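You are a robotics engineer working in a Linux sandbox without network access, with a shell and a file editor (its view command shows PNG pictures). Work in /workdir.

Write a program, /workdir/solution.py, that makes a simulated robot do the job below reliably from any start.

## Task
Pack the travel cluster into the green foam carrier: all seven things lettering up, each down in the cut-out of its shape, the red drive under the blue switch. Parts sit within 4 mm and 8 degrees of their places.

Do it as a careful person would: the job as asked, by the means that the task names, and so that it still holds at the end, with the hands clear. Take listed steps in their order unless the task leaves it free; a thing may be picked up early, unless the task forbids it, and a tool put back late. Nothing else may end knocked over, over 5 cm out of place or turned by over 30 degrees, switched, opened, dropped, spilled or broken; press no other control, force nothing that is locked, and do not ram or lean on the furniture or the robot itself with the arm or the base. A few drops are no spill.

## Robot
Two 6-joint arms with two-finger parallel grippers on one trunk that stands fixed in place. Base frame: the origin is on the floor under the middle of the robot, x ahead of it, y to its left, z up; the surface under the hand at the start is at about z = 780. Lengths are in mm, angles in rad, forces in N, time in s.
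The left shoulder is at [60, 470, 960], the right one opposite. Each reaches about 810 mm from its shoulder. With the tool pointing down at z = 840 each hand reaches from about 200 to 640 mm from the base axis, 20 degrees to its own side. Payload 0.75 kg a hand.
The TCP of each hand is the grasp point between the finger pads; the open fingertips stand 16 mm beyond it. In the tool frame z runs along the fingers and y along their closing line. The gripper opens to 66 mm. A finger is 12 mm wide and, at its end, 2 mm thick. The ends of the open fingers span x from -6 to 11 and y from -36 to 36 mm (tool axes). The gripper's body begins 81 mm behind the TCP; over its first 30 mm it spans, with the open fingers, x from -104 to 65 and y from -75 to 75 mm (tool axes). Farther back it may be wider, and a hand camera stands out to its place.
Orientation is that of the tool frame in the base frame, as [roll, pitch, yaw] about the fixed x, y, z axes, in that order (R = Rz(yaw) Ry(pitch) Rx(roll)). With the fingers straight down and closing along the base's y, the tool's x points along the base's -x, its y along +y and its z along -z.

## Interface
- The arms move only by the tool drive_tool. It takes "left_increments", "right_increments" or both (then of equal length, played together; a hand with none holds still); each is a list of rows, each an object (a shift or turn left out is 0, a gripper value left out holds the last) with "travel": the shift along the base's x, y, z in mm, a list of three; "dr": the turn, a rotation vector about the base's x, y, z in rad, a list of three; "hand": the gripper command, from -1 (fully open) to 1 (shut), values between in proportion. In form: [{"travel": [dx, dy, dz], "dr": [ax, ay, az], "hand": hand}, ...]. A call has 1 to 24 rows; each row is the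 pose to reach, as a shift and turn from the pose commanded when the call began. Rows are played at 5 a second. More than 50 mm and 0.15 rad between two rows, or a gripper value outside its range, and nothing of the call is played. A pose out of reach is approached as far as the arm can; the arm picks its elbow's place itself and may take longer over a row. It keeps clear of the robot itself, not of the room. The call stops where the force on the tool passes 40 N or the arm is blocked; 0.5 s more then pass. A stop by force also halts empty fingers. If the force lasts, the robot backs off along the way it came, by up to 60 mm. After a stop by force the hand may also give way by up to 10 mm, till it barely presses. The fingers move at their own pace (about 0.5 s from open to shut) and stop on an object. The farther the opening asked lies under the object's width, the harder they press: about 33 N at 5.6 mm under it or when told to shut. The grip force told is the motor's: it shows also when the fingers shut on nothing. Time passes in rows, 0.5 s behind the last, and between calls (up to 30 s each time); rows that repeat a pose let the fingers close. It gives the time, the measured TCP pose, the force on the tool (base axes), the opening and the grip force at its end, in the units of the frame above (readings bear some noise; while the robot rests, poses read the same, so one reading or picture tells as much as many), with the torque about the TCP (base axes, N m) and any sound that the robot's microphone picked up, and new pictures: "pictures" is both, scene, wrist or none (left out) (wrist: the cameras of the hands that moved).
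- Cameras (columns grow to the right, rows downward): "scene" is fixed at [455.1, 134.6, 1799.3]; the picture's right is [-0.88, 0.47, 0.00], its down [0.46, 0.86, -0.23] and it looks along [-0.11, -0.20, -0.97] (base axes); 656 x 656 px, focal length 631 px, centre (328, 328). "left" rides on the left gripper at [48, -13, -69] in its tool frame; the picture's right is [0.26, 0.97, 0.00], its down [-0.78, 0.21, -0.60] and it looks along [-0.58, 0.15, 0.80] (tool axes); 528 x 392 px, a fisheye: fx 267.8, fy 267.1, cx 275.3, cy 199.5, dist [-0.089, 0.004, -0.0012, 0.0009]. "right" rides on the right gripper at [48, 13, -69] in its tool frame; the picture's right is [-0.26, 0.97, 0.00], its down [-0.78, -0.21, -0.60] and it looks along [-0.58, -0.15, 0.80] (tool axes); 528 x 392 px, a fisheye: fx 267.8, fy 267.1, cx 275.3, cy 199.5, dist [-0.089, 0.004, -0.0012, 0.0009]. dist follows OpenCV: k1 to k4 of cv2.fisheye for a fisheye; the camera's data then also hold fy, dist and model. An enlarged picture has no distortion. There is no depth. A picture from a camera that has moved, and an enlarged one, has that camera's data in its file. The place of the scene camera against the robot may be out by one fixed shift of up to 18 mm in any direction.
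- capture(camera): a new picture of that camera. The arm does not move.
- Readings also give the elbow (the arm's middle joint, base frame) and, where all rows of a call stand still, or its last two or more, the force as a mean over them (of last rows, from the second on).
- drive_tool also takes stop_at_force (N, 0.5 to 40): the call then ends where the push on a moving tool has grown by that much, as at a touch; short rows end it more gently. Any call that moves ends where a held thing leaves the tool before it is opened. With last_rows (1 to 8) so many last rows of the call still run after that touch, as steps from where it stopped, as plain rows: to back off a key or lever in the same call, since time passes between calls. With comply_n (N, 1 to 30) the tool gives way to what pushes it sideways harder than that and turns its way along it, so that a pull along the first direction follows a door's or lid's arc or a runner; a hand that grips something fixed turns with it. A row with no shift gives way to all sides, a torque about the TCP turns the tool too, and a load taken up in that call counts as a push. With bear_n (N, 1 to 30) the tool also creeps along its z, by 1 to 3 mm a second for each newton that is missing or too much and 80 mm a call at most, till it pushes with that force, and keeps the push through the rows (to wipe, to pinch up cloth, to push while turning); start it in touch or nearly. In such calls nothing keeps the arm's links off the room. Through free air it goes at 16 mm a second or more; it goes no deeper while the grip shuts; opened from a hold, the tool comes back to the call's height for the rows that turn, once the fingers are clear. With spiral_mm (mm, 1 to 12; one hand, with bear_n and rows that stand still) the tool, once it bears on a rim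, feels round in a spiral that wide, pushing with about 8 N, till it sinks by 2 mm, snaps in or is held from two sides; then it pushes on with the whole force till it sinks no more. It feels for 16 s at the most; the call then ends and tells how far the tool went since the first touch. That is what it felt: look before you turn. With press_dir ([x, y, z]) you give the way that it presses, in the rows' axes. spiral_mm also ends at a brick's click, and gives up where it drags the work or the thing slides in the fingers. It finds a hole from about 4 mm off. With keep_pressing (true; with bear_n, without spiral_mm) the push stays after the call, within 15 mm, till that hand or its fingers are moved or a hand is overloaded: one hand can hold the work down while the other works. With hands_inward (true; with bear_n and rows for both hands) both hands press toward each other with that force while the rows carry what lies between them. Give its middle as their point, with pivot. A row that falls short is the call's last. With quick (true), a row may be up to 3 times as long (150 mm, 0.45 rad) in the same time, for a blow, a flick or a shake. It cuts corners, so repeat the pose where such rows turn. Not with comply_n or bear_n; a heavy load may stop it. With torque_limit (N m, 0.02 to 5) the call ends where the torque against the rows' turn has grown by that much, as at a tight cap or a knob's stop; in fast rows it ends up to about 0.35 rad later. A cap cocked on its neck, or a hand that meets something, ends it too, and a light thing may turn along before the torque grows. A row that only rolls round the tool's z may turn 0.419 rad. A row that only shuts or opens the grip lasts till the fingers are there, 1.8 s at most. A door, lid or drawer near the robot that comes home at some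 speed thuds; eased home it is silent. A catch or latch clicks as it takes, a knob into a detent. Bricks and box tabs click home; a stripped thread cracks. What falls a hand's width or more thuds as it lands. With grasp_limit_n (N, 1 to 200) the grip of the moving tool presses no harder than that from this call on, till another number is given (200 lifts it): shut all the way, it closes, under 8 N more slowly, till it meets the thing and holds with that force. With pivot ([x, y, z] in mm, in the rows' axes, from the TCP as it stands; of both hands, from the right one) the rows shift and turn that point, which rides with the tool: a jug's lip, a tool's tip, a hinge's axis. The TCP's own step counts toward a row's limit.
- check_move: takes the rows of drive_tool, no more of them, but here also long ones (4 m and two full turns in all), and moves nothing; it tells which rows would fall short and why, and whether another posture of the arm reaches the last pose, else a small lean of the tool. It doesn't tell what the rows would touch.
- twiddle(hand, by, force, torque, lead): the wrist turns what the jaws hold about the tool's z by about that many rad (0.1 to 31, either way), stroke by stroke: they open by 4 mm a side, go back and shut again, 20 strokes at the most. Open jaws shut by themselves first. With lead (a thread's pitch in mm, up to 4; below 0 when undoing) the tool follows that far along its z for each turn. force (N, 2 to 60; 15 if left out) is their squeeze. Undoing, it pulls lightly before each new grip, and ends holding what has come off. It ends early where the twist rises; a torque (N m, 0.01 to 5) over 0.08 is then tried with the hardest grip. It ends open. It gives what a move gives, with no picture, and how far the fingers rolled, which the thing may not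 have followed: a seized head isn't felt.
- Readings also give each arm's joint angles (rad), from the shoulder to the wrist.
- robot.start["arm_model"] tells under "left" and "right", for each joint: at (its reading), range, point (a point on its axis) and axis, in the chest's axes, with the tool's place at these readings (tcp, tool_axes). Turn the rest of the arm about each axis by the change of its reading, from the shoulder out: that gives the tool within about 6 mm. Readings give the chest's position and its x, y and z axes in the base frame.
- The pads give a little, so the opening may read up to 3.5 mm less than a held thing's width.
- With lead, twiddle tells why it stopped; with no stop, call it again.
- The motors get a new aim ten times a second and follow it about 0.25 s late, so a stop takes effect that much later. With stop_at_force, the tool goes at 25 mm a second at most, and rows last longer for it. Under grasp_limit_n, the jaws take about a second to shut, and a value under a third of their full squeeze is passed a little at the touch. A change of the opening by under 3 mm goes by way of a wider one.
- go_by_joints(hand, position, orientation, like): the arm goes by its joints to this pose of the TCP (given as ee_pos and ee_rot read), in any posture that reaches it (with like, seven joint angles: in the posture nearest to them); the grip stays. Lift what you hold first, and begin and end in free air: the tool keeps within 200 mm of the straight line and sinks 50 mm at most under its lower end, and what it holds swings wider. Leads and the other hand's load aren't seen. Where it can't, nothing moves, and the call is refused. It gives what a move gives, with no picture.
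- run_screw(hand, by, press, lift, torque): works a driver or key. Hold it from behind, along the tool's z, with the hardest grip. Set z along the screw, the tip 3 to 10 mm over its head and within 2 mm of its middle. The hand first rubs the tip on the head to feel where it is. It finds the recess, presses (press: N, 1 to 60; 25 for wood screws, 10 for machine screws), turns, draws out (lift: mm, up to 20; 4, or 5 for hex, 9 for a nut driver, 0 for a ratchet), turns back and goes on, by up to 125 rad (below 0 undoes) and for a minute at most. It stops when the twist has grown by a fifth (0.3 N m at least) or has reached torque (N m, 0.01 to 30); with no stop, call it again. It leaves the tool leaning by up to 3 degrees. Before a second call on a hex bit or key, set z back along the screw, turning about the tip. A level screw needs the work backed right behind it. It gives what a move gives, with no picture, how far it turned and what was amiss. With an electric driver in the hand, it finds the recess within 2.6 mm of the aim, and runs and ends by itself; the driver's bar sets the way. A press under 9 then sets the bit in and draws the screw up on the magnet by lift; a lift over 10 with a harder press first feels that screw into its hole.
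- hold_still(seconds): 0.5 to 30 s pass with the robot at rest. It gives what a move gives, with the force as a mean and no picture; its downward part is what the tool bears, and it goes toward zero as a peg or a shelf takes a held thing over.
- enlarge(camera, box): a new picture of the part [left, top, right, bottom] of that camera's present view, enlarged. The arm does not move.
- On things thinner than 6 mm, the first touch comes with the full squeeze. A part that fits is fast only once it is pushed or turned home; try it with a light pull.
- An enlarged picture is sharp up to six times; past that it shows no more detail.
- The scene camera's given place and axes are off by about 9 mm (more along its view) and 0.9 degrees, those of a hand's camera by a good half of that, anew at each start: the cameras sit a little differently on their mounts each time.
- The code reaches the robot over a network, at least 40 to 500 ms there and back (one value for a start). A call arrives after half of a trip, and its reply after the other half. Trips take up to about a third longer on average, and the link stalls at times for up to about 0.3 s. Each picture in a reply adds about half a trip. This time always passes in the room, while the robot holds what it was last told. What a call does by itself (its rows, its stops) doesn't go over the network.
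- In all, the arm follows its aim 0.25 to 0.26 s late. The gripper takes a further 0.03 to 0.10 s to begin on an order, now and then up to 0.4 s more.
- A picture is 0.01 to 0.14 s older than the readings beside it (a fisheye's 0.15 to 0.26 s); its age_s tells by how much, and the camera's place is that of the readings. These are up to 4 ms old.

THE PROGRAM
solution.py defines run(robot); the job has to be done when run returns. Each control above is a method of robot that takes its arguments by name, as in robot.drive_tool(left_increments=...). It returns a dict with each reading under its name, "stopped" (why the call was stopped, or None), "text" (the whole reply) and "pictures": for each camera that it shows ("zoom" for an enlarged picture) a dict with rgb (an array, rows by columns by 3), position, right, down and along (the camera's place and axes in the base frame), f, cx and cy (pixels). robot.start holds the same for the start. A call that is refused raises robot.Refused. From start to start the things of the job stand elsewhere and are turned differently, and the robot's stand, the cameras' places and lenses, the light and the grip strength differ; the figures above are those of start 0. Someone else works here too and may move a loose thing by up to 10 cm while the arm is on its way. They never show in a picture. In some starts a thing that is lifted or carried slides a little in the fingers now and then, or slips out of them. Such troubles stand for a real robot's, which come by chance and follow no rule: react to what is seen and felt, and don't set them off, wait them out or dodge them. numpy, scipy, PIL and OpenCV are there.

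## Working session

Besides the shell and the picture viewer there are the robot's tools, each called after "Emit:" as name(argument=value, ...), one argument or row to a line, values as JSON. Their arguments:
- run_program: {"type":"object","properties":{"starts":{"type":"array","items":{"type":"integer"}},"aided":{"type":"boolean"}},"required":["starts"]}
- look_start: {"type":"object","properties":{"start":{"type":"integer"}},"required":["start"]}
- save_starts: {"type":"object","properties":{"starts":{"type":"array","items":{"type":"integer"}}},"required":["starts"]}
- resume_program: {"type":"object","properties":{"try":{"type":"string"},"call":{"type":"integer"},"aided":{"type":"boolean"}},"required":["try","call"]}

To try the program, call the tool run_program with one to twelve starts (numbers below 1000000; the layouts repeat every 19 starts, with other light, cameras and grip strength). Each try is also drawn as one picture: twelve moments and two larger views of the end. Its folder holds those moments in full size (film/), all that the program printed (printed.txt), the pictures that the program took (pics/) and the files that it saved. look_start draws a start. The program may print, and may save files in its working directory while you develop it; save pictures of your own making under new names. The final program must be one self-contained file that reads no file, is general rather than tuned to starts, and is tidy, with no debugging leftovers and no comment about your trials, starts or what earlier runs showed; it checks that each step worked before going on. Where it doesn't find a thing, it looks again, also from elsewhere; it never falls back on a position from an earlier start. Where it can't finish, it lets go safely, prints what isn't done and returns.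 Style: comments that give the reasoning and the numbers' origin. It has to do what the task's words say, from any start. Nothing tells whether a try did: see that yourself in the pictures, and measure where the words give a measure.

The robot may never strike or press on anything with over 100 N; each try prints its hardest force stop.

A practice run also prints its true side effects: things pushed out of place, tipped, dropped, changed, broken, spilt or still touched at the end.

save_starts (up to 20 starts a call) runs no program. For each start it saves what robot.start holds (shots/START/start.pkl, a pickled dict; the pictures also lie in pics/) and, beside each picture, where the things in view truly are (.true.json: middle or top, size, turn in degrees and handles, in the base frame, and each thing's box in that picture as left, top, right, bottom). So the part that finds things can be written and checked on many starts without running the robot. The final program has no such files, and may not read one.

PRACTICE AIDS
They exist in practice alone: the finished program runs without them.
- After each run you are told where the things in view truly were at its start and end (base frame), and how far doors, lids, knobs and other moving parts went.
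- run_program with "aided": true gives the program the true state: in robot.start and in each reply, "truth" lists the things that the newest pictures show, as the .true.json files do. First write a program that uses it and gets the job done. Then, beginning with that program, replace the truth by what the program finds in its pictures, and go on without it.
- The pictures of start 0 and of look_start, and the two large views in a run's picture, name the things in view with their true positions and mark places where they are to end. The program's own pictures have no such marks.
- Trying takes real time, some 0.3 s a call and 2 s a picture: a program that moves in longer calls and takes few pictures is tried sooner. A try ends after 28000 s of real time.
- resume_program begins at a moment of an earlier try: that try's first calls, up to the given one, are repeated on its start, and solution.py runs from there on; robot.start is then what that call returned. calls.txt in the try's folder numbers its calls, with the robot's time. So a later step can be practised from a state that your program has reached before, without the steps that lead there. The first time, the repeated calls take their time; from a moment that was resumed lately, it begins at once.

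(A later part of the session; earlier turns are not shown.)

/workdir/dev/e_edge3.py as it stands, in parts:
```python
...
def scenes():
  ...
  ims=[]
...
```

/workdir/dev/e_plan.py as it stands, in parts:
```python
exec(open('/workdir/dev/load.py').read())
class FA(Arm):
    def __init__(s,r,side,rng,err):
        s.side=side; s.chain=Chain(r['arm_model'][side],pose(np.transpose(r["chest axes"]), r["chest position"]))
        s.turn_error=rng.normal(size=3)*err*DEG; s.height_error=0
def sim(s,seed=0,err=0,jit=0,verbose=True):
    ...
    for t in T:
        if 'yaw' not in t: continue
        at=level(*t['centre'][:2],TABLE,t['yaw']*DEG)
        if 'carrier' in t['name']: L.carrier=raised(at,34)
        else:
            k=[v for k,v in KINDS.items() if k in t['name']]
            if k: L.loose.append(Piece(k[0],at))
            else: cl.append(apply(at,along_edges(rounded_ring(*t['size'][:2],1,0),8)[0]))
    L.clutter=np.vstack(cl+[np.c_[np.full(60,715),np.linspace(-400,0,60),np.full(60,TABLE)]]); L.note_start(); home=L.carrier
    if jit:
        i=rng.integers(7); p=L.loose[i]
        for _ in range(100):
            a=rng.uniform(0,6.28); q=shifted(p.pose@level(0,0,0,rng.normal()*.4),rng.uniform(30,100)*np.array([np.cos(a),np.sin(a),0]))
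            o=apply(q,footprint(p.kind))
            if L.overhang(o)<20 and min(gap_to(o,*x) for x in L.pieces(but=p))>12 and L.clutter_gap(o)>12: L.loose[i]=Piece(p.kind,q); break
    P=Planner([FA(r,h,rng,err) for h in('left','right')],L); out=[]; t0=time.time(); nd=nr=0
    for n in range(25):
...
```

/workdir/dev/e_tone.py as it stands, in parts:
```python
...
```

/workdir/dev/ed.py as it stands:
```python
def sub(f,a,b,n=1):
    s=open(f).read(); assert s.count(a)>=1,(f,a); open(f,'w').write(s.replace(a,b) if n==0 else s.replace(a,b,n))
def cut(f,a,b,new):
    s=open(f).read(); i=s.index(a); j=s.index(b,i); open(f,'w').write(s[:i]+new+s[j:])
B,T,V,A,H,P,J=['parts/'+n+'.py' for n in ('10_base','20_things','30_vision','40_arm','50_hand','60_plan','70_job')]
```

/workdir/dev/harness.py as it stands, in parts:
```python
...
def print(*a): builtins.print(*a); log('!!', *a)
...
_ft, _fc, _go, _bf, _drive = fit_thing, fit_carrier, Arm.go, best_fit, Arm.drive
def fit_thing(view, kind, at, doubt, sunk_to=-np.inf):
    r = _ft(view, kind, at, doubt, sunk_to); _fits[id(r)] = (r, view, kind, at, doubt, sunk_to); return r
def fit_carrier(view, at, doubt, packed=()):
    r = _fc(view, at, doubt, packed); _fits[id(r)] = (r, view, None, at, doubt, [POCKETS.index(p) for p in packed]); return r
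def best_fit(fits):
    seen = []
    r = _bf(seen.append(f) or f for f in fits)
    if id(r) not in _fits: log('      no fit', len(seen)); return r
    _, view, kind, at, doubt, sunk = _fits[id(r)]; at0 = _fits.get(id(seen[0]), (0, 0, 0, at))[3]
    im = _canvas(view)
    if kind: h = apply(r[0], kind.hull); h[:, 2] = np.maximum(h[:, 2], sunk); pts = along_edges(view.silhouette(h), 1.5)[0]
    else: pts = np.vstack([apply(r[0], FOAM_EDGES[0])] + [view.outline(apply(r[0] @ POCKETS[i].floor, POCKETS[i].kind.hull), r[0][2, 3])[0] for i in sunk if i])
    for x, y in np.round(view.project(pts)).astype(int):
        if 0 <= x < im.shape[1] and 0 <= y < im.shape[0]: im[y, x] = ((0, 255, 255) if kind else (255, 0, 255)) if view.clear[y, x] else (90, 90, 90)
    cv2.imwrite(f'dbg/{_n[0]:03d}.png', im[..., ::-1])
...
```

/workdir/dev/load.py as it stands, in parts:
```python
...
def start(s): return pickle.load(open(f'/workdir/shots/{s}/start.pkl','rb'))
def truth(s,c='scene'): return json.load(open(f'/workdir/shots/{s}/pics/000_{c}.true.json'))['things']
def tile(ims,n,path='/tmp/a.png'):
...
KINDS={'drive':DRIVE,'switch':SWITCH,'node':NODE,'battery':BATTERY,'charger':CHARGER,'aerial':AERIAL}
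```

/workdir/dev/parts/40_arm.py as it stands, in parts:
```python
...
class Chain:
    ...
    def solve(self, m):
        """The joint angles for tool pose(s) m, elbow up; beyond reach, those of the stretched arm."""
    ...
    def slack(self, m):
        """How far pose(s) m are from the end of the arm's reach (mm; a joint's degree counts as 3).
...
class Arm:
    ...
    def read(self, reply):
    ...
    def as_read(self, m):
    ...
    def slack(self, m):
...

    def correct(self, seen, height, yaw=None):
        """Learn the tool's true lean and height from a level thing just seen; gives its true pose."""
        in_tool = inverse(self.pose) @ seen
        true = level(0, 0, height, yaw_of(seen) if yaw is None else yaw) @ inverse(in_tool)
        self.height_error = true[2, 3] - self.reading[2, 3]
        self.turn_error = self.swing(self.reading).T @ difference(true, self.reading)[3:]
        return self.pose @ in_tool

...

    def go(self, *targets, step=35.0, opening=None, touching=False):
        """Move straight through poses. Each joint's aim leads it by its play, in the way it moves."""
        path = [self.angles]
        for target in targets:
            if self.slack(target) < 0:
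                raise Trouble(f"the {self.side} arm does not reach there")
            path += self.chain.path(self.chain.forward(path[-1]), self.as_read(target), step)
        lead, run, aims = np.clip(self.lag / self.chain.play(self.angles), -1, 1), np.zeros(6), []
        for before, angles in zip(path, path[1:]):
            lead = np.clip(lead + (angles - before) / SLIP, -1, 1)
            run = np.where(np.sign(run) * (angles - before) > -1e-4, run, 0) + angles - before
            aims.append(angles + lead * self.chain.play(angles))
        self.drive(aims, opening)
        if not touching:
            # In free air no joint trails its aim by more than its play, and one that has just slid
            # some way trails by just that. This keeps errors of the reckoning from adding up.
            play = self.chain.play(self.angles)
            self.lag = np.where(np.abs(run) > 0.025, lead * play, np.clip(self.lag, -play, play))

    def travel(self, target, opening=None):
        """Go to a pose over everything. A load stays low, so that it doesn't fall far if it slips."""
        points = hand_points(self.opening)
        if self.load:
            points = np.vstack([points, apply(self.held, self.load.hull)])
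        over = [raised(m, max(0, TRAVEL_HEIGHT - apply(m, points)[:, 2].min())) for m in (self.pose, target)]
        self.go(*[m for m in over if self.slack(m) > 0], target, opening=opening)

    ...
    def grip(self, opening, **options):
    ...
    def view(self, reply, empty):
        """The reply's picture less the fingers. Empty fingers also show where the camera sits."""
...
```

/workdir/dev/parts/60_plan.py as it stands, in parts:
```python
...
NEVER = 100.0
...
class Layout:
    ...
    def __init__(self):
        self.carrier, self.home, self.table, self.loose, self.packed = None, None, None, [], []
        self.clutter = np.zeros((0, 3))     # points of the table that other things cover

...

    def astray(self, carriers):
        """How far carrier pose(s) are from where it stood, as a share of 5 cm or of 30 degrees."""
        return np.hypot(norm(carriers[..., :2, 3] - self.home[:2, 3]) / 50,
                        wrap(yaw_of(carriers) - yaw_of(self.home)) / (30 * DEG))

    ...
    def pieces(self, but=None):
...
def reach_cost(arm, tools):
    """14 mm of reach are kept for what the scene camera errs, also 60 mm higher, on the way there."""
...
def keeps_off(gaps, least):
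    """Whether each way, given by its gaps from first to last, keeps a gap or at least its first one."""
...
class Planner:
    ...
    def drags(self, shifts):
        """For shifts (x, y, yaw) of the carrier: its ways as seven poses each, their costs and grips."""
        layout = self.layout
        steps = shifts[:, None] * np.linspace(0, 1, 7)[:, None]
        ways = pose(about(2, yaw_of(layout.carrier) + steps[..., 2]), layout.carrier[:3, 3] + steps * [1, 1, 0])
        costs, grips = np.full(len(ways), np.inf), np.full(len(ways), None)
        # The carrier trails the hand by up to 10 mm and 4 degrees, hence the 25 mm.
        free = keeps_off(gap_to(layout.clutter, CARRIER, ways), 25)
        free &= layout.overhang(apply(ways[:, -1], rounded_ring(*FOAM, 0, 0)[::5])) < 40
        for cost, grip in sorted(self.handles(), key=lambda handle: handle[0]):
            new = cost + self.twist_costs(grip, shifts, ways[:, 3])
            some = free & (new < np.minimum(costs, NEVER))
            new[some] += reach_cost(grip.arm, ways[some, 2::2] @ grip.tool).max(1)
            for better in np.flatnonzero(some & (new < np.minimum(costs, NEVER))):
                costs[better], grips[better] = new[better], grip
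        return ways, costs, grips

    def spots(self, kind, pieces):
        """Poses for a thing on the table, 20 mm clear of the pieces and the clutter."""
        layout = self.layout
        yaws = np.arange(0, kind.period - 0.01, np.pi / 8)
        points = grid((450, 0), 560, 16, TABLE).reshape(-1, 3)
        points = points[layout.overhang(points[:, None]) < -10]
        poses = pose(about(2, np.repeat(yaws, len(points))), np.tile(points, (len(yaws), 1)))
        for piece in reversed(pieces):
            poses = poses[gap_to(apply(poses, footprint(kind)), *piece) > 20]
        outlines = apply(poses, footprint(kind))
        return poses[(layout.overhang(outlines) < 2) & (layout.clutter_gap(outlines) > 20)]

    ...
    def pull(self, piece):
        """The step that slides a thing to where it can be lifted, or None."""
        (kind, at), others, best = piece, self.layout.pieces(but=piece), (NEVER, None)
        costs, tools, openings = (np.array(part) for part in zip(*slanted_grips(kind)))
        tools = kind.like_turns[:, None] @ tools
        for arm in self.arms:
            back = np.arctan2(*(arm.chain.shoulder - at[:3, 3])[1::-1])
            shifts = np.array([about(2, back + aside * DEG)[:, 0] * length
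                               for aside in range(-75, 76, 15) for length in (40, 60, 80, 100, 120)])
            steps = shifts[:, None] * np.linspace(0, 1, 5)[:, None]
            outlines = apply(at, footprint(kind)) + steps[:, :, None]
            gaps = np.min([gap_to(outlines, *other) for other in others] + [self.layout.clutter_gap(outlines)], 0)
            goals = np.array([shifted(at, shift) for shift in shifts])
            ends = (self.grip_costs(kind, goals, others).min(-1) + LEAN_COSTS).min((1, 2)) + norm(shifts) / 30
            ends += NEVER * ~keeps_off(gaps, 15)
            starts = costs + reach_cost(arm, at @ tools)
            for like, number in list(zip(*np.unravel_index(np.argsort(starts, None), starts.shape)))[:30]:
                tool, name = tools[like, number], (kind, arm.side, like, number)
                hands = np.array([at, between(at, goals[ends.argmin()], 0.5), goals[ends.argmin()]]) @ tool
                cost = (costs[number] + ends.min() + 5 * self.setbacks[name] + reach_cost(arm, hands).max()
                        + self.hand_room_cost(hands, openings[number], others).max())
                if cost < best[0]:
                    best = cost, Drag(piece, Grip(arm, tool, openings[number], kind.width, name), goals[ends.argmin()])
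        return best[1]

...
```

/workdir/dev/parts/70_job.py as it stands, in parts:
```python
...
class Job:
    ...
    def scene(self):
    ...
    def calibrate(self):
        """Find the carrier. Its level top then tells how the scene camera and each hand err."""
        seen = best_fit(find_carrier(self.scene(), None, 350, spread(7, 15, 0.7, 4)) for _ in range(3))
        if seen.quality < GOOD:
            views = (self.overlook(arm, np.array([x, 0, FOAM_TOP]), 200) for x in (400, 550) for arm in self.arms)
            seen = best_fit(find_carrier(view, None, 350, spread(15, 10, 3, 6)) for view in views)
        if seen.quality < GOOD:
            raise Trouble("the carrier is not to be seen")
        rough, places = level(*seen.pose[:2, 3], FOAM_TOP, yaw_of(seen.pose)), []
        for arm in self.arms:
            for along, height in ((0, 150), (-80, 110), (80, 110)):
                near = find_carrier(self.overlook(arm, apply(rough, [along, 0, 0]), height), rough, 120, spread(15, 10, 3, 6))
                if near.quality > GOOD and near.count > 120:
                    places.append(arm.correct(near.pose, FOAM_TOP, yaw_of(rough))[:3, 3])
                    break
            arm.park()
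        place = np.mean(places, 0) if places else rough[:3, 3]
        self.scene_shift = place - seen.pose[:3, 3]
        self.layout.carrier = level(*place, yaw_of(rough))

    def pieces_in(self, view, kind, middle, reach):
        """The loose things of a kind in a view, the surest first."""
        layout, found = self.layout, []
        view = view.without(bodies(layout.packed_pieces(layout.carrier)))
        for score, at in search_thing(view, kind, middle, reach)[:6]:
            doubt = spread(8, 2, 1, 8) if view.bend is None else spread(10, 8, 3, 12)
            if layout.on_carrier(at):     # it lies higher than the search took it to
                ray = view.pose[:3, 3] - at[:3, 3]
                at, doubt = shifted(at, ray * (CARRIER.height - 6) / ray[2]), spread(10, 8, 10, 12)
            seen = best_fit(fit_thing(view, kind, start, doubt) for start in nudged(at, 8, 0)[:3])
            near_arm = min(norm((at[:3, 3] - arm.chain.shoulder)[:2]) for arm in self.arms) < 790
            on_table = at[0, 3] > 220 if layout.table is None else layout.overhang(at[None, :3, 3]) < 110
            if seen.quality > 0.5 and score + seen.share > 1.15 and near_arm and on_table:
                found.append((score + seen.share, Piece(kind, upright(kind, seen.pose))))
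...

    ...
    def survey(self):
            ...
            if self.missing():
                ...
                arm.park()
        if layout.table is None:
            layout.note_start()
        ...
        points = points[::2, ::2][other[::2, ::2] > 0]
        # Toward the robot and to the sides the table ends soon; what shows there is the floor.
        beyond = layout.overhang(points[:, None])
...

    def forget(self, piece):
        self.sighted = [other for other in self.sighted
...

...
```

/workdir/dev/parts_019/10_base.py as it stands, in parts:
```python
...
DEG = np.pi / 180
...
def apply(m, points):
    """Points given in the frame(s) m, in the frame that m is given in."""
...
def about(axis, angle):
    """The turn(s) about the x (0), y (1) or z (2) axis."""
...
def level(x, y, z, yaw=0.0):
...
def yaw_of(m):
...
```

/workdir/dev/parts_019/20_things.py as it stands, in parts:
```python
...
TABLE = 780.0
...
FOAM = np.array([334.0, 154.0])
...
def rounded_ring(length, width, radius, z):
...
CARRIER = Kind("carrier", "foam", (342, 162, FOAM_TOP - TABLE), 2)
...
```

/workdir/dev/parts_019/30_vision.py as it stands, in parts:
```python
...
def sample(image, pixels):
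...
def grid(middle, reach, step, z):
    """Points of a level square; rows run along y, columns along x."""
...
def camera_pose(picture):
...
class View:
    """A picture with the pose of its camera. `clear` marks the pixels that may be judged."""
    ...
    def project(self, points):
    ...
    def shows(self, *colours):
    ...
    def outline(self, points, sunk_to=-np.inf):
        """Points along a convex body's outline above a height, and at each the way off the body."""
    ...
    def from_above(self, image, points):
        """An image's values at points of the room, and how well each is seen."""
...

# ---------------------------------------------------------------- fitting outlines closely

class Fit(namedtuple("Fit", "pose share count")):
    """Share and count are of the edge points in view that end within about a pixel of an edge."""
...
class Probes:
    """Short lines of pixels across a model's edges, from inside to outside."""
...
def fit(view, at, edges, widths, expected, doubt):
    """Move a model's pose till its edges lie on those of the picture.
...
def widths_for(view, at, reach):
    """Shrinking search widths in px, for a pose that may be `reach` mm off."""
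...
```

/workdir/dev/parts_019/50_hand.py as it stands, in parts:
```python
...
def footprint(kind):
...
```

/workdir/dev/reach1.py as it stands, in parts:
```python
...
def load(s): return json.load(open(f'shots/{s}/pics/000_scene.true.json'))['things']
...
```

View /tmp/a.png

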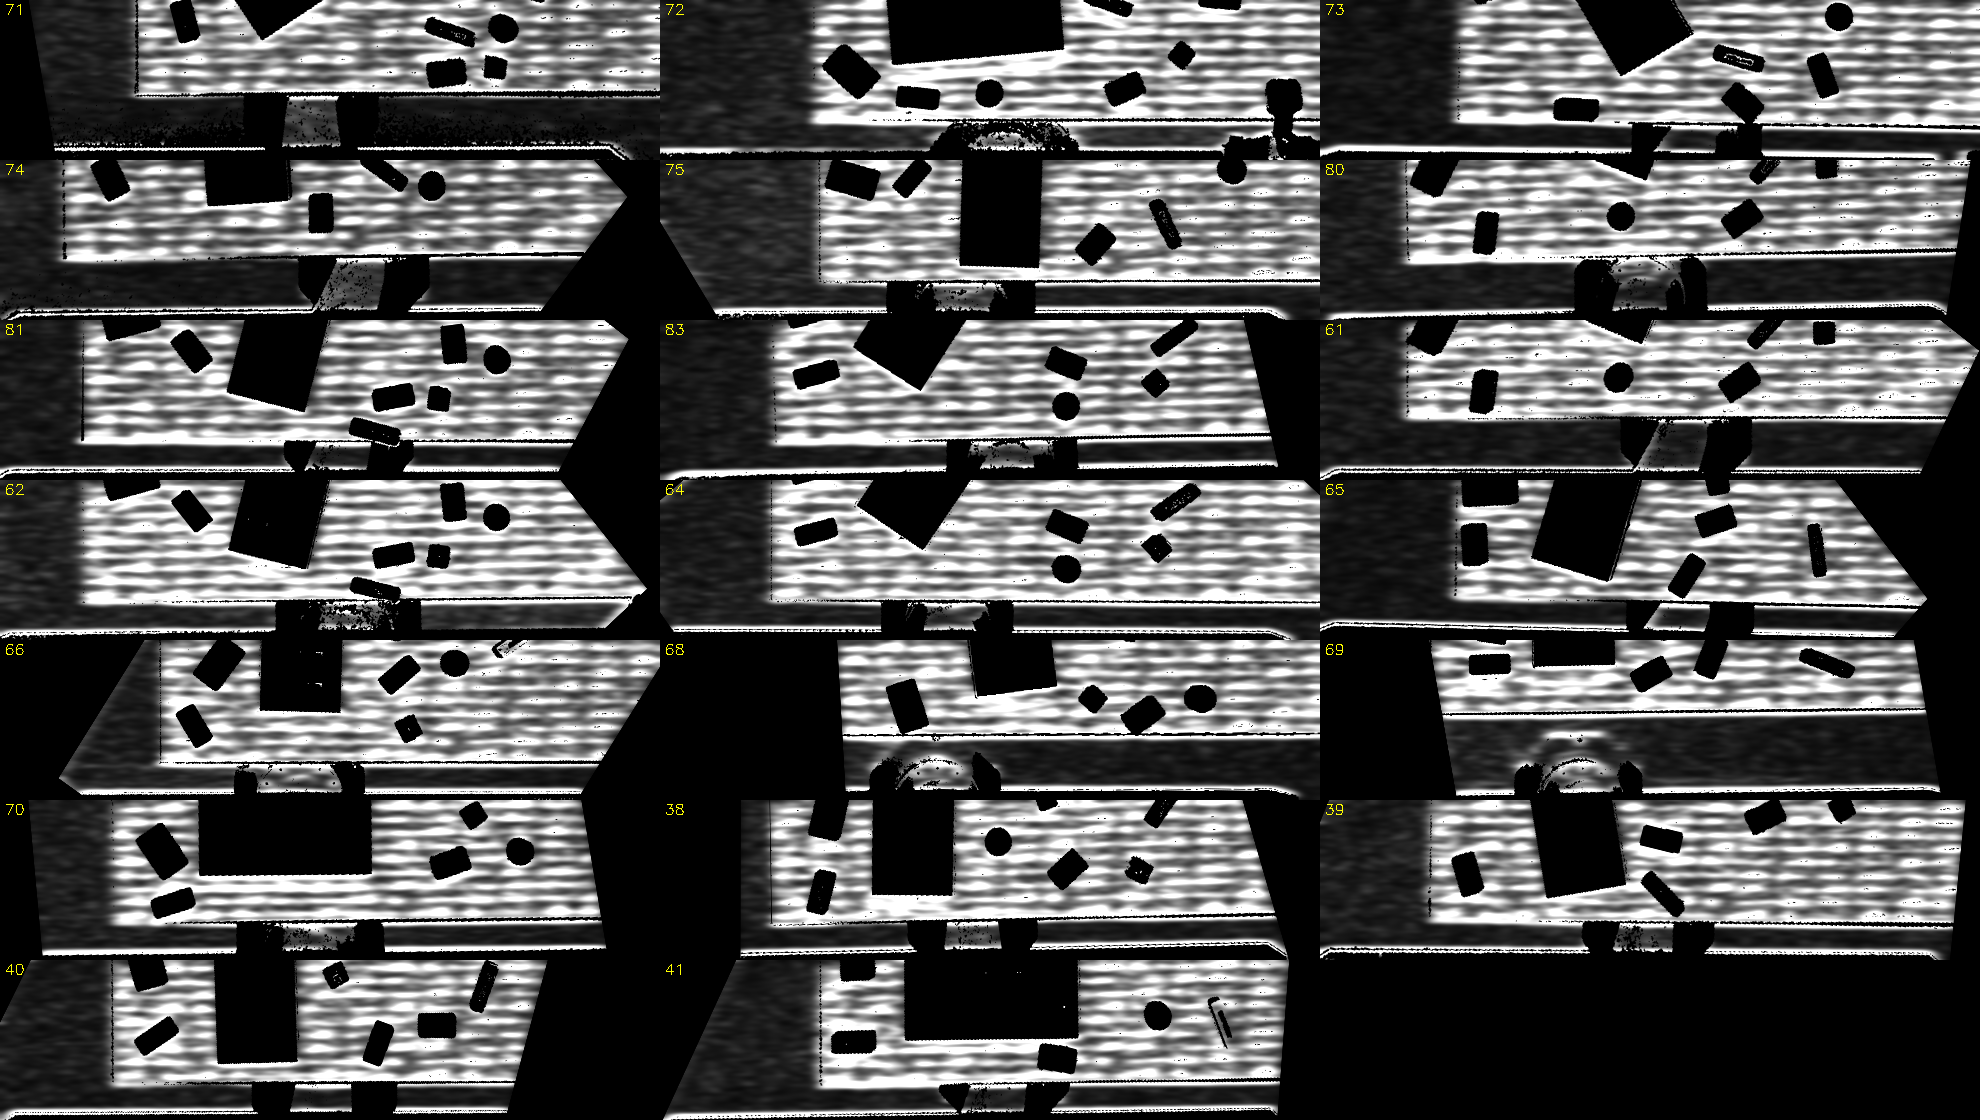

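```bash
cd /workdir/dev; cat > /tmp/e3.py <<'EOF'
exec(open('ed.py').read())
sub(V,'''

# ---------------------------------------------------------------- fitting outlines closely''','''

def find_table(view):
    """The table's near edge and its two ends, as rows (x, y, offset) that give distances beyond them.

    The floor is as brown as the table, but has no grain. An end out of view is put where the view ends."""
    points = grid((450, 0), 750, 2, TABLE)
    grey, wood = (view.from_above(image, points)[0] for image in (view.tone[..., 2], view.shows("wood")))
    grain = gaussian_filter(np.minimum(np.abs(gaussian_filter(grey, 1) - gaussian_filter(grey, 2.5)), 0.06), 2)
    ahead, middle = np.abs(points[..., 0] - 520) < 150, np.abs(points[..., 1]) < 450
    votes = np.sign(grain - 0.45 * np.median(grain[ahead & middle & (wood > 0.5)])) * (wood > 0.5)
    edges = []
    for heading, part in ((90, ahead), (-90, ahead), (180, middle)):
        lines = []
        for outward in about(2, np.radians(heading + np.arange(-3, 3.1, 0.5)))[:, :2, 0]:
            distances = np.maximum((points[part][:, :2] - [520, 0]) @ outward, 0).astype(int)
            sums = np.cumsum(np.bincount(distances, votes[part]))
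            lines.append((sums.max(), *outward, 9 - sums.argmax() - 520 * outward[0]))    # the blur adds 9 mm
        edges.append(max(lines)[1:])
        middle &= points[..., :2] @ edges[-1][:2] + edges[-1][2] < 0
    return np.array(edges)


# ---------------------------------------------------------------- fitting outlines closely''')
EOF
python3 /tmp/e3.py; cat > e_edge4.py <<'EOF'
from e_edge3 import *
ims=[]
for run,v in scenes():
    t=time.time(); E=find_table(v); print(run[-2:],E[:,2].round(),np.degrees(np.arcsin(np.abs(E[:,:2]).min(1))).round(1),round(time.time()-t,2))
    y,x=np.meshgrid(np.arange(560,-760,-2.),np.arange(400,200,-2.))
    P=np.dstack([x,y,x*0+TABLE]); im=sample(v.rgb,v.project(P))
    o=(P[...,:2]@E[:,:2].T+E[:,2]).max(-1); im[(np.abs(o)<1.1)&((x+y)//2%8<4)]=(0,255,255)
    cv2.putText(im,run[-2:],(4,14),0,0.5,(255,255,0),1); ims.append(im)
tile(ims,2)
EOF
python3 e_edge4.py
```

```text
71 [-353. -767.  291.] [0. 3. 0.] 0.27
72 [-324. -765. -290.] [0.5 3.  3. ] 0.26
73 [-347. -761.  232.] [0. 3. 1.] 0.27
74 [-503. -643.  287.] [0.5 3.  0. ] 0.27
75 [-311. -761. -302.] [0. 3. 3.] 0.26
80 [-442. -732.  284.] [1.5 3.  1. ] 0.27
81 [-467. -647.  234.] [0.5 3.  0. ] 0.27
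83 [-384. -581.  237.] [2.  3.  0.5] 0.26
61 [-441. -707.  286.] [0.5 3.  0. ] 0.27
62 [-452. -595.  232.] [0.5 3.  0.5] 0.27
64 [-404. -760.  235.] [0.5 3.  0.5] 0.28
65 [-355. -501.  237.] [0.5 3.  1.5] 0.27
66 [-298. -747.   24.] [1. 3. 3.] 0.26
68 [-300. -773.  284.] [3.  3.  0.5] 0.26
69 [-459. -593.  330.] [3. 3. 1.] 0.28
70 [-394. -568.  233.] [1.  3.  0.5] 0.27
38 [-396. -583. -292.] [1. 3. 1.] 0.28
39 [-416. -712.  233.] [1.5 3.  1. ] 0.28
40 [-401. -537.  233.] [0. 3. 0.] 0.29
41 [-307. -674.  230.] [0.  3.  0.5] 0.27
```

View /tmp/a.png

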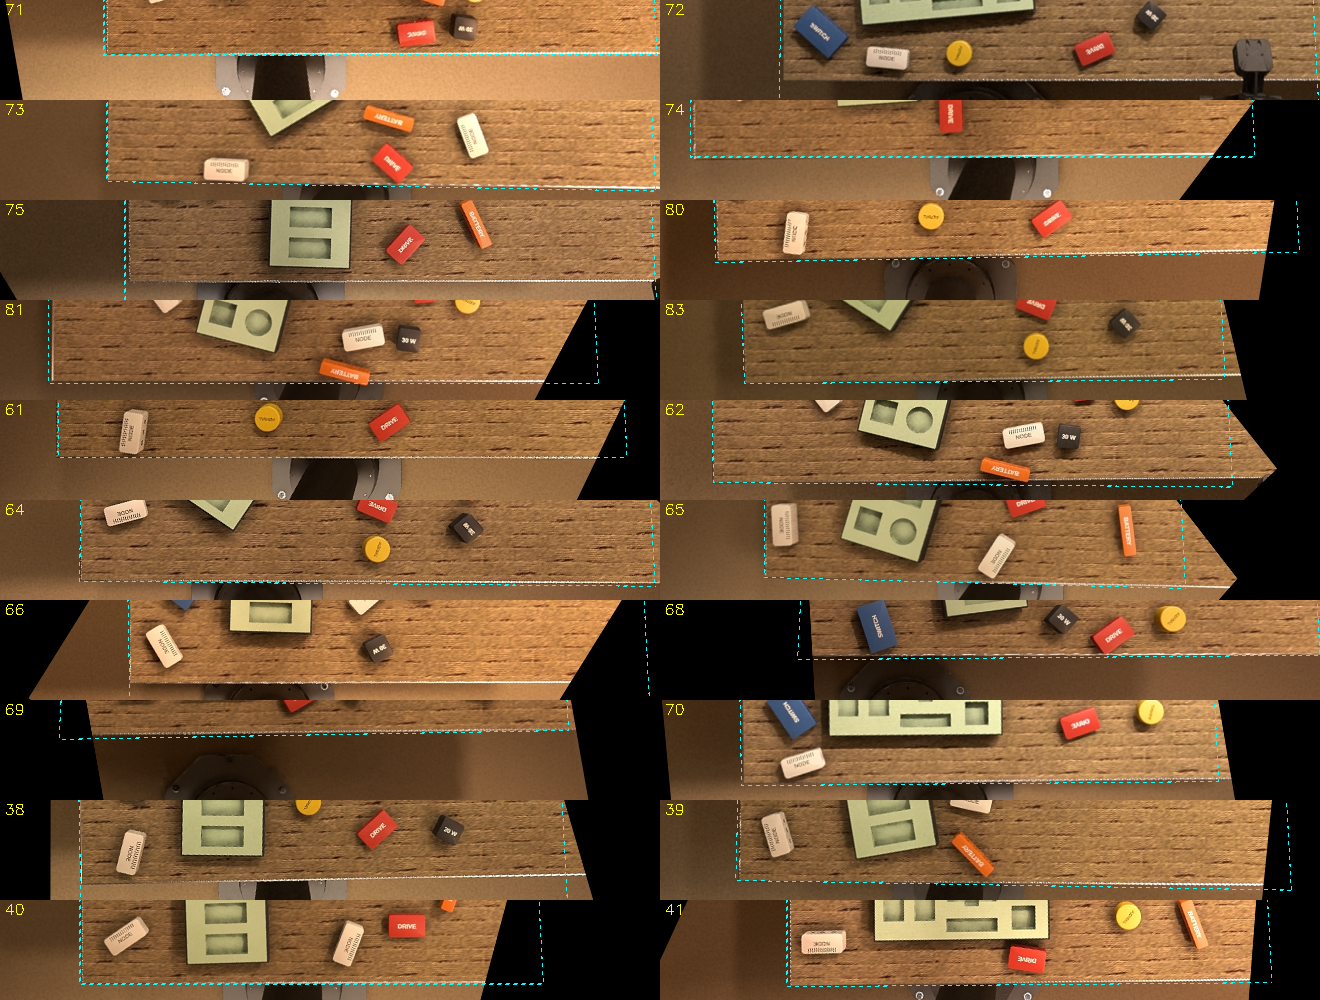

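```bash
cd /workdir/dev; cat > /tmp/e4.py <<'EOF'
exec(open('ed.py').read())
sub(V,'''    votes = np.sign(grain - 0.45 * np.median(grain[ahead & middle & (wood > 0.5)])) * (wood > 0.5)
''','''    votes = np.where(grain > 0.45 * np.median(grain[ahead & middle & (wood > 0.5)]), 1, -2) * (wood > 0.5)
    votes[points[..., 0] < 180] = 0     # the robot's chest
''')
sub(V,'9 - sums.argmax() - 520 * outward[0]))    # the blur adds 9 mm','10 - sums.argmax() - 520 * outward[0]))    # the blur adds 10 mm')
EOF
python3 /tmp/e4.py; python3 e_edge4.py | tr '\n' ';'; cat > /tmp/t.py <<'EOF'
exec(open('/workdir/dev/load.py').read())
for s in range(38):
    try: r=start(s)
    except Exception: continue
    p=r['pictures']['scene']; v=View(p,camera_pose(p)); E=find_table(v)
    T=[t for t in truth(s) if 'yaw' in t and any(k in t['name'] for k in list(KINDS)+['carrier'])]
    o=np.max([(apply(level(*t['centre'],t['yaw']*DEG),rounded_ring(*t['size'][:2],3,0))[:,:2]@E[:,:2].T+E[:,2]).max(0) for t in T],0)
    print(s,s%19,E[:,2].round(),o.round(),end=' | ')
EOF
python3 /tmp/t.py
```

```text
71 [-350. -766.  294.] [0. 3. 0.] 0.29;72 [-322. -764.  210.] [0.5 3.  3. ] 0.26;73 [-350. -760.  234.] [0.5 3.  1. ] 0.28;74 [-502. -642.  289.] [0.5 3.  0. ] 0.28;75 [-314. -760.  236.] [0.5 3.  0. ] 0.27;80 [-441. -731.  285.] [1.5 3.  1. ] 0.29;81 [-466. -646.  235.] [0.5 3.  0. ] 0.28;83 [-383. -580.  239.] [2.  3.  0.5] 0.28;61 [-440. -706.  287.] [0.5 3.  0. ] 0.29;62 [-451. -594.  236.] [0.5 3.  0. ] 0.3;64 [-403. -759.  237.] [0.5 3.  0.5] 0.29;65 [-354. -500.  239.] [0.5 3.  1.5] 0.27;66 [-310. -746.  228.] [1.  3.  0.5] 0.27;68 [-293. -772.  285.] [3.  3.  0.5] 0.27;69 [-458. -592.  331.] [3. 3. 1.] 0.3;70 [-393. -567.  236.] [1. 3. 0.] 0.28;38 [-395. -582.  241.] [1. 3. 1.] 0.27;39 [-415.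 -711.  235.] [1.5 3.  1. ] 0.29;40 [-400. -536.  237.] [0.  3.  0.5] 0.29;41 [-306. -673.  231.] [0.  3.  0.5] 0.28;0 0 [-397. -773.  247.] [ -80. -327.  -19.] | 1 1 [-433. -748.  216.] [ -54. -280.  -44.] | 2 2 [-418. -535.  235.] [ -47. -143.  -41.] | 3 3 [-308. -658.  249.] [ -39. -115.  -18.] | 4 4 [-429. -717.  303.] [  -6. -288.    1.] | 5 5 [-479. -604.  216.] [ -74. -175.  -23.] | 6 6 [-416. -586.  245.] [  15. -174.  -20.] | 7 7 [-408. -606.  235.] [ -39. -136.  -41.] | 8 8 [-382. -768.  213.] [ -59. -361.  -39.] | 9 9 [-296. -700.  231.] [ -30. -224.  -36.] | 10 10 [-520. -597.  232.] [ -67. -215.  -20.] | 11 11 [-281. -773.  297.] [ -94. -245.   11.] | 12 12 [-418. -595.  350.] [ -95. -142.  -28.] | 13 13 [-456. -536.  222.] [-90. -78. -29.] | 14 14 [-346. -748.  289.] [ -34. -245.  -25.] | 15 15 [-302. -768.  204.] [ -30. -193.  -57.] | 16 16 [-349. -638.  255.] [ -26. -171.   13.] | 17 17 [-509. -714.  278.] [ -55. -342.  -64.] | 18 18 [-297. -744.  254.] [ -17. -173.  -12.] | 19 0 [-398. -694.  261.] [ -70. -248.    5.] | 20 1 [-404. -671.  249.] [ -34. -203.   -9.] | 21 2 [-425. -514.  201.] [ -63. -122.  -71.] | 22 3 [-319. -639.  194.] [-41. -96. -69.] | 23 4 [-463. -692.  286.] [ -27. -262.  -14.] | 24 5 [-461. -562.  231.] [ -66. -133.   -4.] | 25 6 [-456. -460.  224.] [ -8. -81. -30.] | 26 7 [-384. -607.  230.] [ -20. -137.  -46.] | 27 8 [-365. -527.  253.] [ -42. -120.    2.] | 28 9 [-298. -688.  229.] [ -32. -212.  -40.] | 29 10 [-508. -684.  227.] [ -56. -302.  -28.] | 30 11 [-370. -740.  257.] [-203. -212.  -32.] | 31 12 [-411. -598.  331.] [ -80. -144.  -48.] | 32 13 [-404. -694.  227.] [ -56. -236.  -21.] | 33 14 [-372. -726.  284.] [ -71. -223.  -22.] | 34 15 [-307. -767.  209.] [ -41. -192.  -51.] | 35 16 [-342. -772.  240.] [ -19. -305.   -2.]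 | 36 17 [-485. -583.  307.] [ -41. -211.  -35.] | 37 18 [-287. -718.  226.] [   1. -147.  -45.] | 
```

```bash
cd /workdir/dev; cat > /tmp/e5.py <<'EOF'
exec(open('ed.py').read())
sub(V,'''    ahead, middle = np.abs(points[..., 0] - 520)''','''    grain[grey < -0.7] = 0     # in deep shade it is the camera's noise
    ahead, middle = np.abs(points[..., 0] - 520)''')
EOF
python3 /tmp/e5.py; python3 e_edge4.py | tr '\n' ';';  python3 /tmp/t.py
```

```text
71 [-356. -766.  295.] [0.5 3.  0. ] 0.28;72 [-282. -764.  250.] [3. 3. 0.] 0.26;73 [-346. -760.  235.] [0. 3. 1.] 0.29;74 [-502. -642.  289.] [0.5 3.  0. ] 0.29;75 [-285. -760.  244.] [1.  3.  1.5] 0.25;80 [-427. -731.  293.] [1.5 3.  0. ] 0.28;81 [-450. -646.  237.] [0.5 3.  0. ] 0.26;83 [-372. -580.  240.] [3.  3.  0.5] 0.27;61 [-440. -706.  287.] [0.5 3.  0. ] 0.27;62 [-451. -594.  250.] [0.5 3.  1. ] 0.28;64 [-403. -759.  237.] [0.5 3.  0.5] 0.26;65 [-354. -500.  245.] [0.5 3.  0. ] 0.25;66 [-315. -746.  242.] [1.5 3.  1.5] 0.26;68 [-284. -772.  299.] [2.  3.  1.5] 0.26;69 [-387. -592.  344.] [0.5 3.  0.5] 0.27;70 [-381. -567.  237.] [0.5 3.  0. ] 0.27;38 [-395. -582.  242.] [1. 3. 1.] 0.26;39 [-394. -711.  235.] [0.5 3.  1. ] 0.28;40 [-400. -536.  238.] [0.  3.  0.5] 0.27;41 [-286. -673.  231.] [0.5 3.  0.5] 0.27;0 0 [-394. -773.  272.] [ -79. -327.   11.] | 1 1 [-433. -748.  216.] [ -54. -280.  -44.] | 2 2 [-387. -535.  250.] [ -44. -143.  -26.] | 3 3 [-308. -658.  258.] [ -39. -115.  -12.] | 4 4 [-429. -717.  304.] [  -6. -288.   -1.] | 5 5 [-456. -604.  226.] [ -73. -175.  -20.] | 6 6 [-416. -586.  259.] [  28. -174.  -10.] | 7 7 [-408. -606.  245.] [ -39. -136.  -26.] | 8 8 [-337. -768.  227.] [  -4. -361.  -30.] | 9 9 [-296. -700.  231.] [ -30. -224.  -36.] | 10 10 [-506. -597.  232.] [ -53. -215.  -20.] | 11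 11 [-281. -773.  307.] [ -94. -245.   15.] | 12 12 [-418. -595.  359.] [ -95. -142.  -20.] | 13 13 [-388. -537.  234.] [-44. -79.  -9.] | 14 14 [-346. -748.  291.] [ -34. -245.  -23.] | 15 15 [-284. -768.  209.] [ -15. -193.  -52.] | 16 16 [-349. -638.  269.] [ -26. -171.   24.] | 17 17 [-510. -714.  280.] [ -56. -342.  -62.] | 18 18 [-297. -744.  255.] [ -17. -173.  -12.] | 19 0 [-398. -694.  262.] [ -70. -248.    6.] | 20 1 [-404. -671.  254.] [ -34. -203.   -2.] | 21 2 [-426. -514.  220.] [ -64. -122.  -52.] | 22 3 [-319. -639.  196.] [-41. -96. -67.] | 23 4 [-463. -692.  289.] [ -27. -262.   -8.] | 24 5 [-461. -562.  232.] [ -66. -133.   -4.] | 25 6 [-456. -460.  231.] [ -8. -81. -31.] | 26 7 [-352. -607.  237.] [ -16. -137.  -42.] | 27 8 [-365. -527.  256.] [ -42. -120.    4.] | 28 9 [-298. -688.  250.] [ -32. -212.  -15.] | 29 10 [-496. -684.  233.] [ -44. -302.  -15.] | 30 11 [-370. -744.  274.] [-203. -216.  -12.] | 31 12 [-411. -598.  340.] [ -80. -144.  -39.] | 32 13 [-374. -694.  237.] [ -40. -236.   -6.] | 33 14 [-372. -732.  284.] [ -71. -229.  -22.] | 34 15 [-307. -767.  210.] [ -29. -192.  -50.] | 35 16 [-323. -772.  256.] [  -4. -305.   10.] | 36 17 [-485. -583.  307.] [ -41. -211.  -35.] | 37 18 [-287. -718.  228.] [   1. -147.  -43.] | 
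```

View /tmp/a.png

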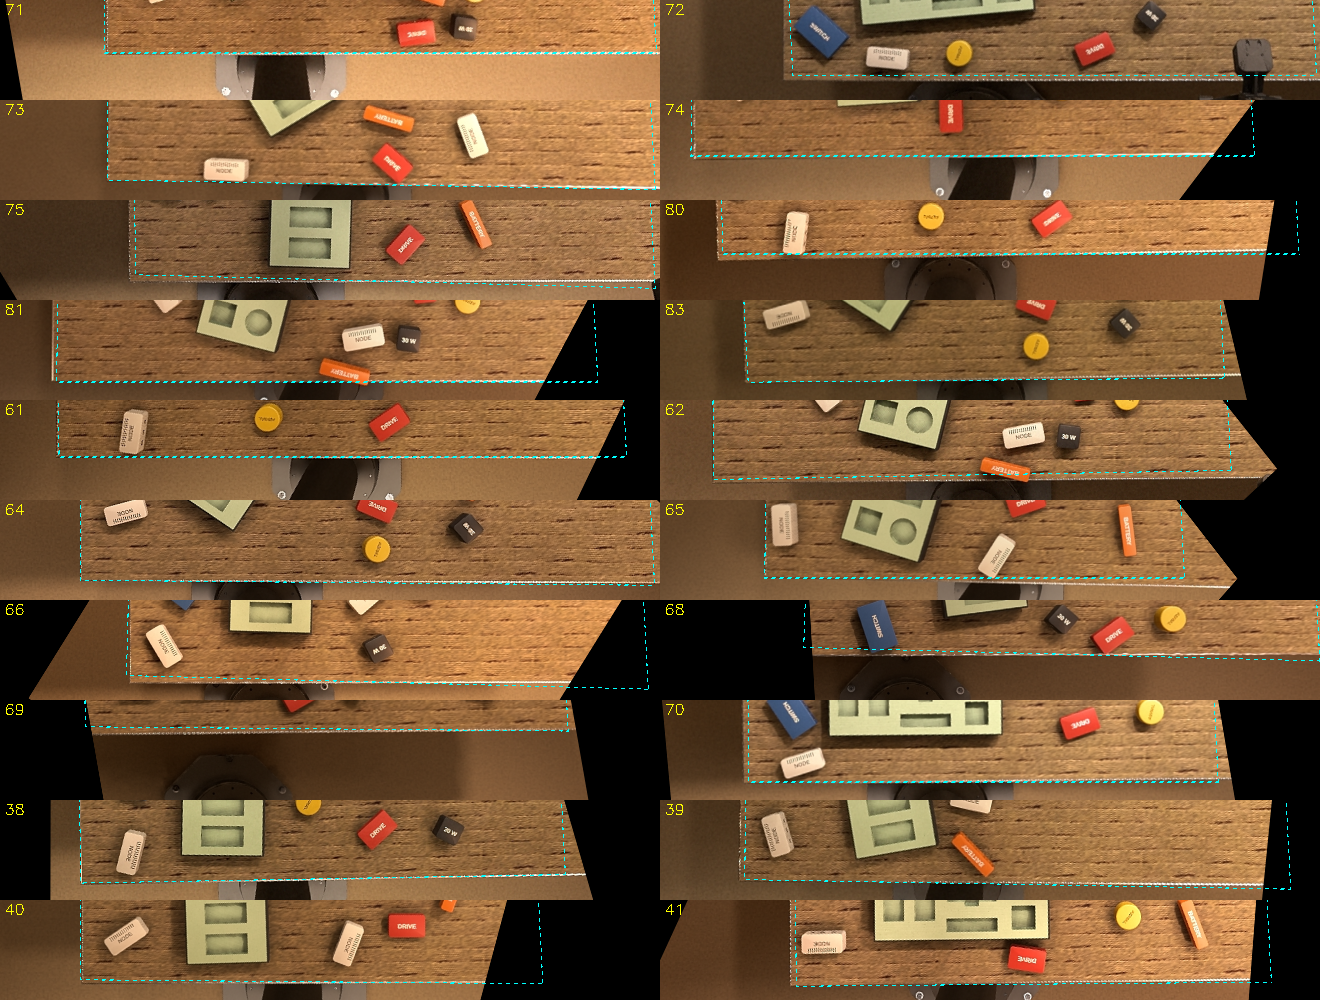

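```bash
cd /workdir/dev; cat > /tmp/e6.py <<'EOF'
exec(open('ed.py').read())
cut(V,'def fit_thing(','def fit_carrier','''def fit_thing(view, kind, at, doubt, sunk_to=-np.inf):
    """`sunk_to` is the height of the rim that hides a thing's lower part."""
    def edges(body, at):
        yield *view.outline(apply(at, body), sunk_to), partial(Probes.colour_edges, colour=kind.colour), 0

    shapes = [kind.hull]
    if kind.colour in ("black", "white") and view.bend is not None:
        # Their sides may take on the table's tone, and then only the top stands out.
        shapes.append(kind.hull[kind.hull[:, 2] > kind.height - 2])
    return max((fit(view, at, partial(edges, body), widths_for(view, at, 1.5 * doubt[0]), at, doubt)
                for body in shapes), key=lambda result: result.quality)


''')
cut(P,'''        self.carrier, self.home, self.table''','''    def astray''','''        self.carrier, self.home, self.loose, self.packed = None, None, [], []
        self.edges, self.far_side = np.zeros((0, 3)), np.zeros((0, 3))     # lines, as find_table gives them
        self.clutter = np.zeros((0, 3))     # points of the table that other things cover

    def note_start(self):
        """Cables are too thin to be told from the grain, so the work stays within 55 mm behind the things."""
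        sides = ConvexHull(np.vstack([apply(at, footprint(kind))[:, :2] for kind, at in self.pieces()])).equations
        self.home, self.far_side = self.carrier, sides[sides[:, 0] > 0.3] - [0, 0, 55]

    def overhang(self, points):
        """How far each set of points (..., n, 3) reaches beyond the part of the table that is used."""
        lines = np.vstack([self.edges, self.far_side])
        return (points[..., :2] @ lines[:, :2].T + lines[:, 2]).max((-1, -2))

''')
sub(P,'''        free &= layout.overhang(apply(ways[:, -1], rounded_ring(*FOAM, 0, 0)[::5])) < 40
''','''        # Once a corner hangs over the table's edge, the carrier sags and catches there.
        free &= keeps_off(-layout.overhang(apply(ways, rounded_ring(*CARRIER.size[:2], 0, 0)[::5])), 15)
''')
sub(P,'''            new[some] += reach_cost(grip.arm, ways[some, 2::2] @ grip.tool).max(1)
''','''            tools = ways[some, ::2] @ grip.tool
            new[some] += reach_cost(grip.arm, tools[:, 1:]).max(1) + NEVER * grip.arm.rolls_round(tools[:, 0], tools[:, -1])
''')
sub(P,'layout.overhang(points[:, None]) < -10]','layout.overhang(points[:, None]) < -25]')
sub(P,'(layout.overhang(outlines) < 2)','(layout.overhang(outlines) < -12)')
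sub(P,'''            ends += NEVER * ~keeps_off(gaps, 15)
''','''            ends += NEVER * ~(keeps_off(gaps, 15) & keeps_off(-self.layout.overhang(outlines), 20))
''')
sub(A,'''    def correct(self, seen''','''    def rolls_round(self, begin, end):
        """Whether the end of the roll's range lies between two near poses, so that it has to go the long way."""
        begin, end = (self.chain.solve(self.as_read(m))[..., 5] for m in (begin, end))
        return np.abs(end - begin) > np.pi

    def correct(self, seen''')
sub(A,'''    def go(self, *targets, step=35.0, opening=None, touching=False):''','''    def go(self, *targets, step=8.0, opening=None, touching=False, aloft=False):''')
sub(A,'''        for target in targets:
            if self.slack(target) < 0:''','''        for before, target in zip((self.pose, *targets), targets):
            if self.slack(target) < 0 or (self.rolls_round(before, target) and not aloft):''')
sub(A,'target, opening=opening)','target, step=35, opening=opening, aloft=True)')
sub(J,'''        self.layout.carrier = level(*place, yaw_of(rough))
''','''        self.layout.carrier, self.layout.edges = level(*place, yaw_of(rough)), find_table(self.scene())
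''')
sub(J,'''at[0, 3] > 220 if layout.table is None else layout.overhang(at[None, :3, 3]) < 110''','''layout.overhang(at[None, :3, 3]) < (55 if view.bend is None else 110)''')
sub(J,'''        if layout.table is None:''','''        if layout.home is None:''')
cut(J,'''        # Toward the robot and to the sides''','''    def forget''','''        layout.clutter = points[(points[:, :2] @ layout.edges[:, :2].T + layout.edges[:, 2]).max(1) < -12]

''')
sub('harness.py','L.table','L.edges')
sub('e_plan.py','L.note_start();','L.edges=EDGES[s%19]; L.note_start();')
sub('e_plan.py','class FA','''NEAR={4:293,11:293,12:340,14:293,17:293}
EDGES={}
for k in range(19):
    p=start(k)['pictures']['scene']; E=find_table(View(p,camera_pose(p))); EDGES[k]=np.array([[0,1,E[0,2]+E[0,0]*520],[0,-1,-560],[-1,0,NEAR.get(k,243)]])
class FA''')
EOF
python3 /tmp/e6.py; grep -n "\.go(" parts/*.py | grep -v "step=" ; (python3 e_plan.py "range(0,10)" > /tmp/p1.txt 2>&1 & python3 e_plan.py "range(10,19)" > /tmp/p2.txt 2>&1; wait); cat /tmp/p1.txt /tmp/p2.txt
```

```text
parts/40_arm.py:224:        self.go(self.pose)     # the pull ends before the fingers open
0 OK  d1 r1 6s no:l0 ae:l-20 no:r-26 dr:r0>(306,-32) dr:l0 sw:l0 DRAGl(-20,-140,-30;26) ba:r0 ch:r-10 home(0.0)
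1 OK  d1 r2 8s no:l0 ba:l-20 no:r-26 dr:r0>(322,-64) dr:l-10 sw:l0 ae:r-10>(434,-32) ae:l-20 DRAGl(-20,-140,-45;26) ch:r-10 home(0.0)
2 OK  d1 r3 9s no:l0 no:r-20 dr:r0>(306,-32) dr:l0 sw:l0 ba:r0>(322,-64) ba:l-10 ae:r-20>(370,-80) ae:l-20 DRAGl(-20,20,0;0) ch:l-26
3 OK  d1 r1 5s no:l0 ba:r0 ae:r0 DRAGl(-20,0,15;0) dr:r-10 no:r-10 sw:l-26 ch:r-33>(562,-224) ch:r0
4 OK  d1 r3 9s ae:l-10 DRAGl(-120,20,0;10) no:l-10 no:r-20 dr:r0>(338,-96) dr:l-20 sw:l0 ch:r0>(354,-80) ch:l-20 ba:r0>(322,-96) ba:l-20 home(0.0)
5 OK  d1 r1 7s ae:r-10 ba:l-20 DRAGr(-40,-80,-15;10) dr:r0 no:r-10 ch:r10 sw:l-26 no:l0>(290,160) no:r-26 home(0.0)
6 OK  d0 r2 6s dr:l0 sw:l0 no:l0 ba:l-10 no:l10 ch:r0>(338,-16) ch:l0 ae:r0>(306,-32) ae:l0
7 OK  d1 r2 10s no:l0 dr:r0>(290,-64) no:r0>(354,0) no:l0 DRAGl(-120,-20,-30;0) ch:r0 ba:r-10 dr:l-10 sw:l-10 ae:r-10 home(0.6)
8 OK  d1 r1 6s ba:r0>(306,-32) ba:l0 DRAGl(-20,20,45;20) ae:r0 no:l-10 ch:r-10 no:l-20 dr:r-26 sw:l-10 home(1.2) home(0.7)
9 OK  d1 r2 10s no:r-10 no:l-10 dr:r0>(514,-320) DRAGr(-60,-120,-30;26) ba:r0 ch:r0 dr:r-10 ae:r-20 sw:l0>(290,112) sw:r-20 home(0.0)
10 OK  d1 r1 5s no:l0 ch:r-10 DRAGl(-20,-20,0;0) ae:r-10 ba:r-20 dr:r-26 sw:l0 no:r-20>(290,-112) no:l-20
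11 OK  d1 r1 6s no:r-10 no:l-26 DRAGr(-40,-100,-45;20) ba:r0 ch:r0 dr:r-10 ae:r-20 sw:l0>(338,48) sw:r-10 home(0.6)
12 OK  d1 r3 10s dr:l-26 sw:l-26 ch:r-10>(386,16) ch:l0 ba:r0>(370,-32) DRAGl(-60,20,45;10) ba:l-10 no:l-10 ae:r-33 no:r0>(402,-48) no:l-20 home(0.8)
13 OK  d0 r0 3s PULLl[-76.  93.][ -0. -12.  38.] no:l0 ch:r0 ae:r-10 no:l-10 ba:r-10 dr:r-20 sw:l-10
14 OK  d1 r3 10s ba:r0>(514,-352) DRAGl(-100,-120,-15;20) dr:r0 no:r0 ae:r-10 ba:r-10 ch:r-20 no:l0>(338,96) no:r-20 sw:l0>(338,96) sw:r-20 home(0.4)
15 OK  d1 r0 3s no:l0 ba:r0 ch:r0 ae:r0 DRAGl(-40,-20,15;0) dr:r0 no:r-10 sw:l-26 home(0.0)
16 OK  d1 r2 9s no:r-10 dr:r0>(290,-304) ba:r0>(386,-304) DRAGr(-140,-100,45;0) no:r0 ba:r0 dr:r0 sw:l-10 ae:r-20 ch:r-26 home(0.5)
17 OK  d1 r4 12s PULLr[-90.  79.][150.  12.  30.] no:l0 DRAGl(-80,100,0;0) dr:l-10 sw:l0 ba:r0>(338,-16) ba:l0 ae:r0>(354,-48) ae:l-10 ch:r0>(370,-80) ch:l-20 no:l-33>(450,64) no:l0 home(0.0)
18 OK  d0 r1 8s no:r0 ba:r0 no:l10 dr:r-10 ch:r-20 ae:r-33 sw:l0>(338,96) sw:r-20
```

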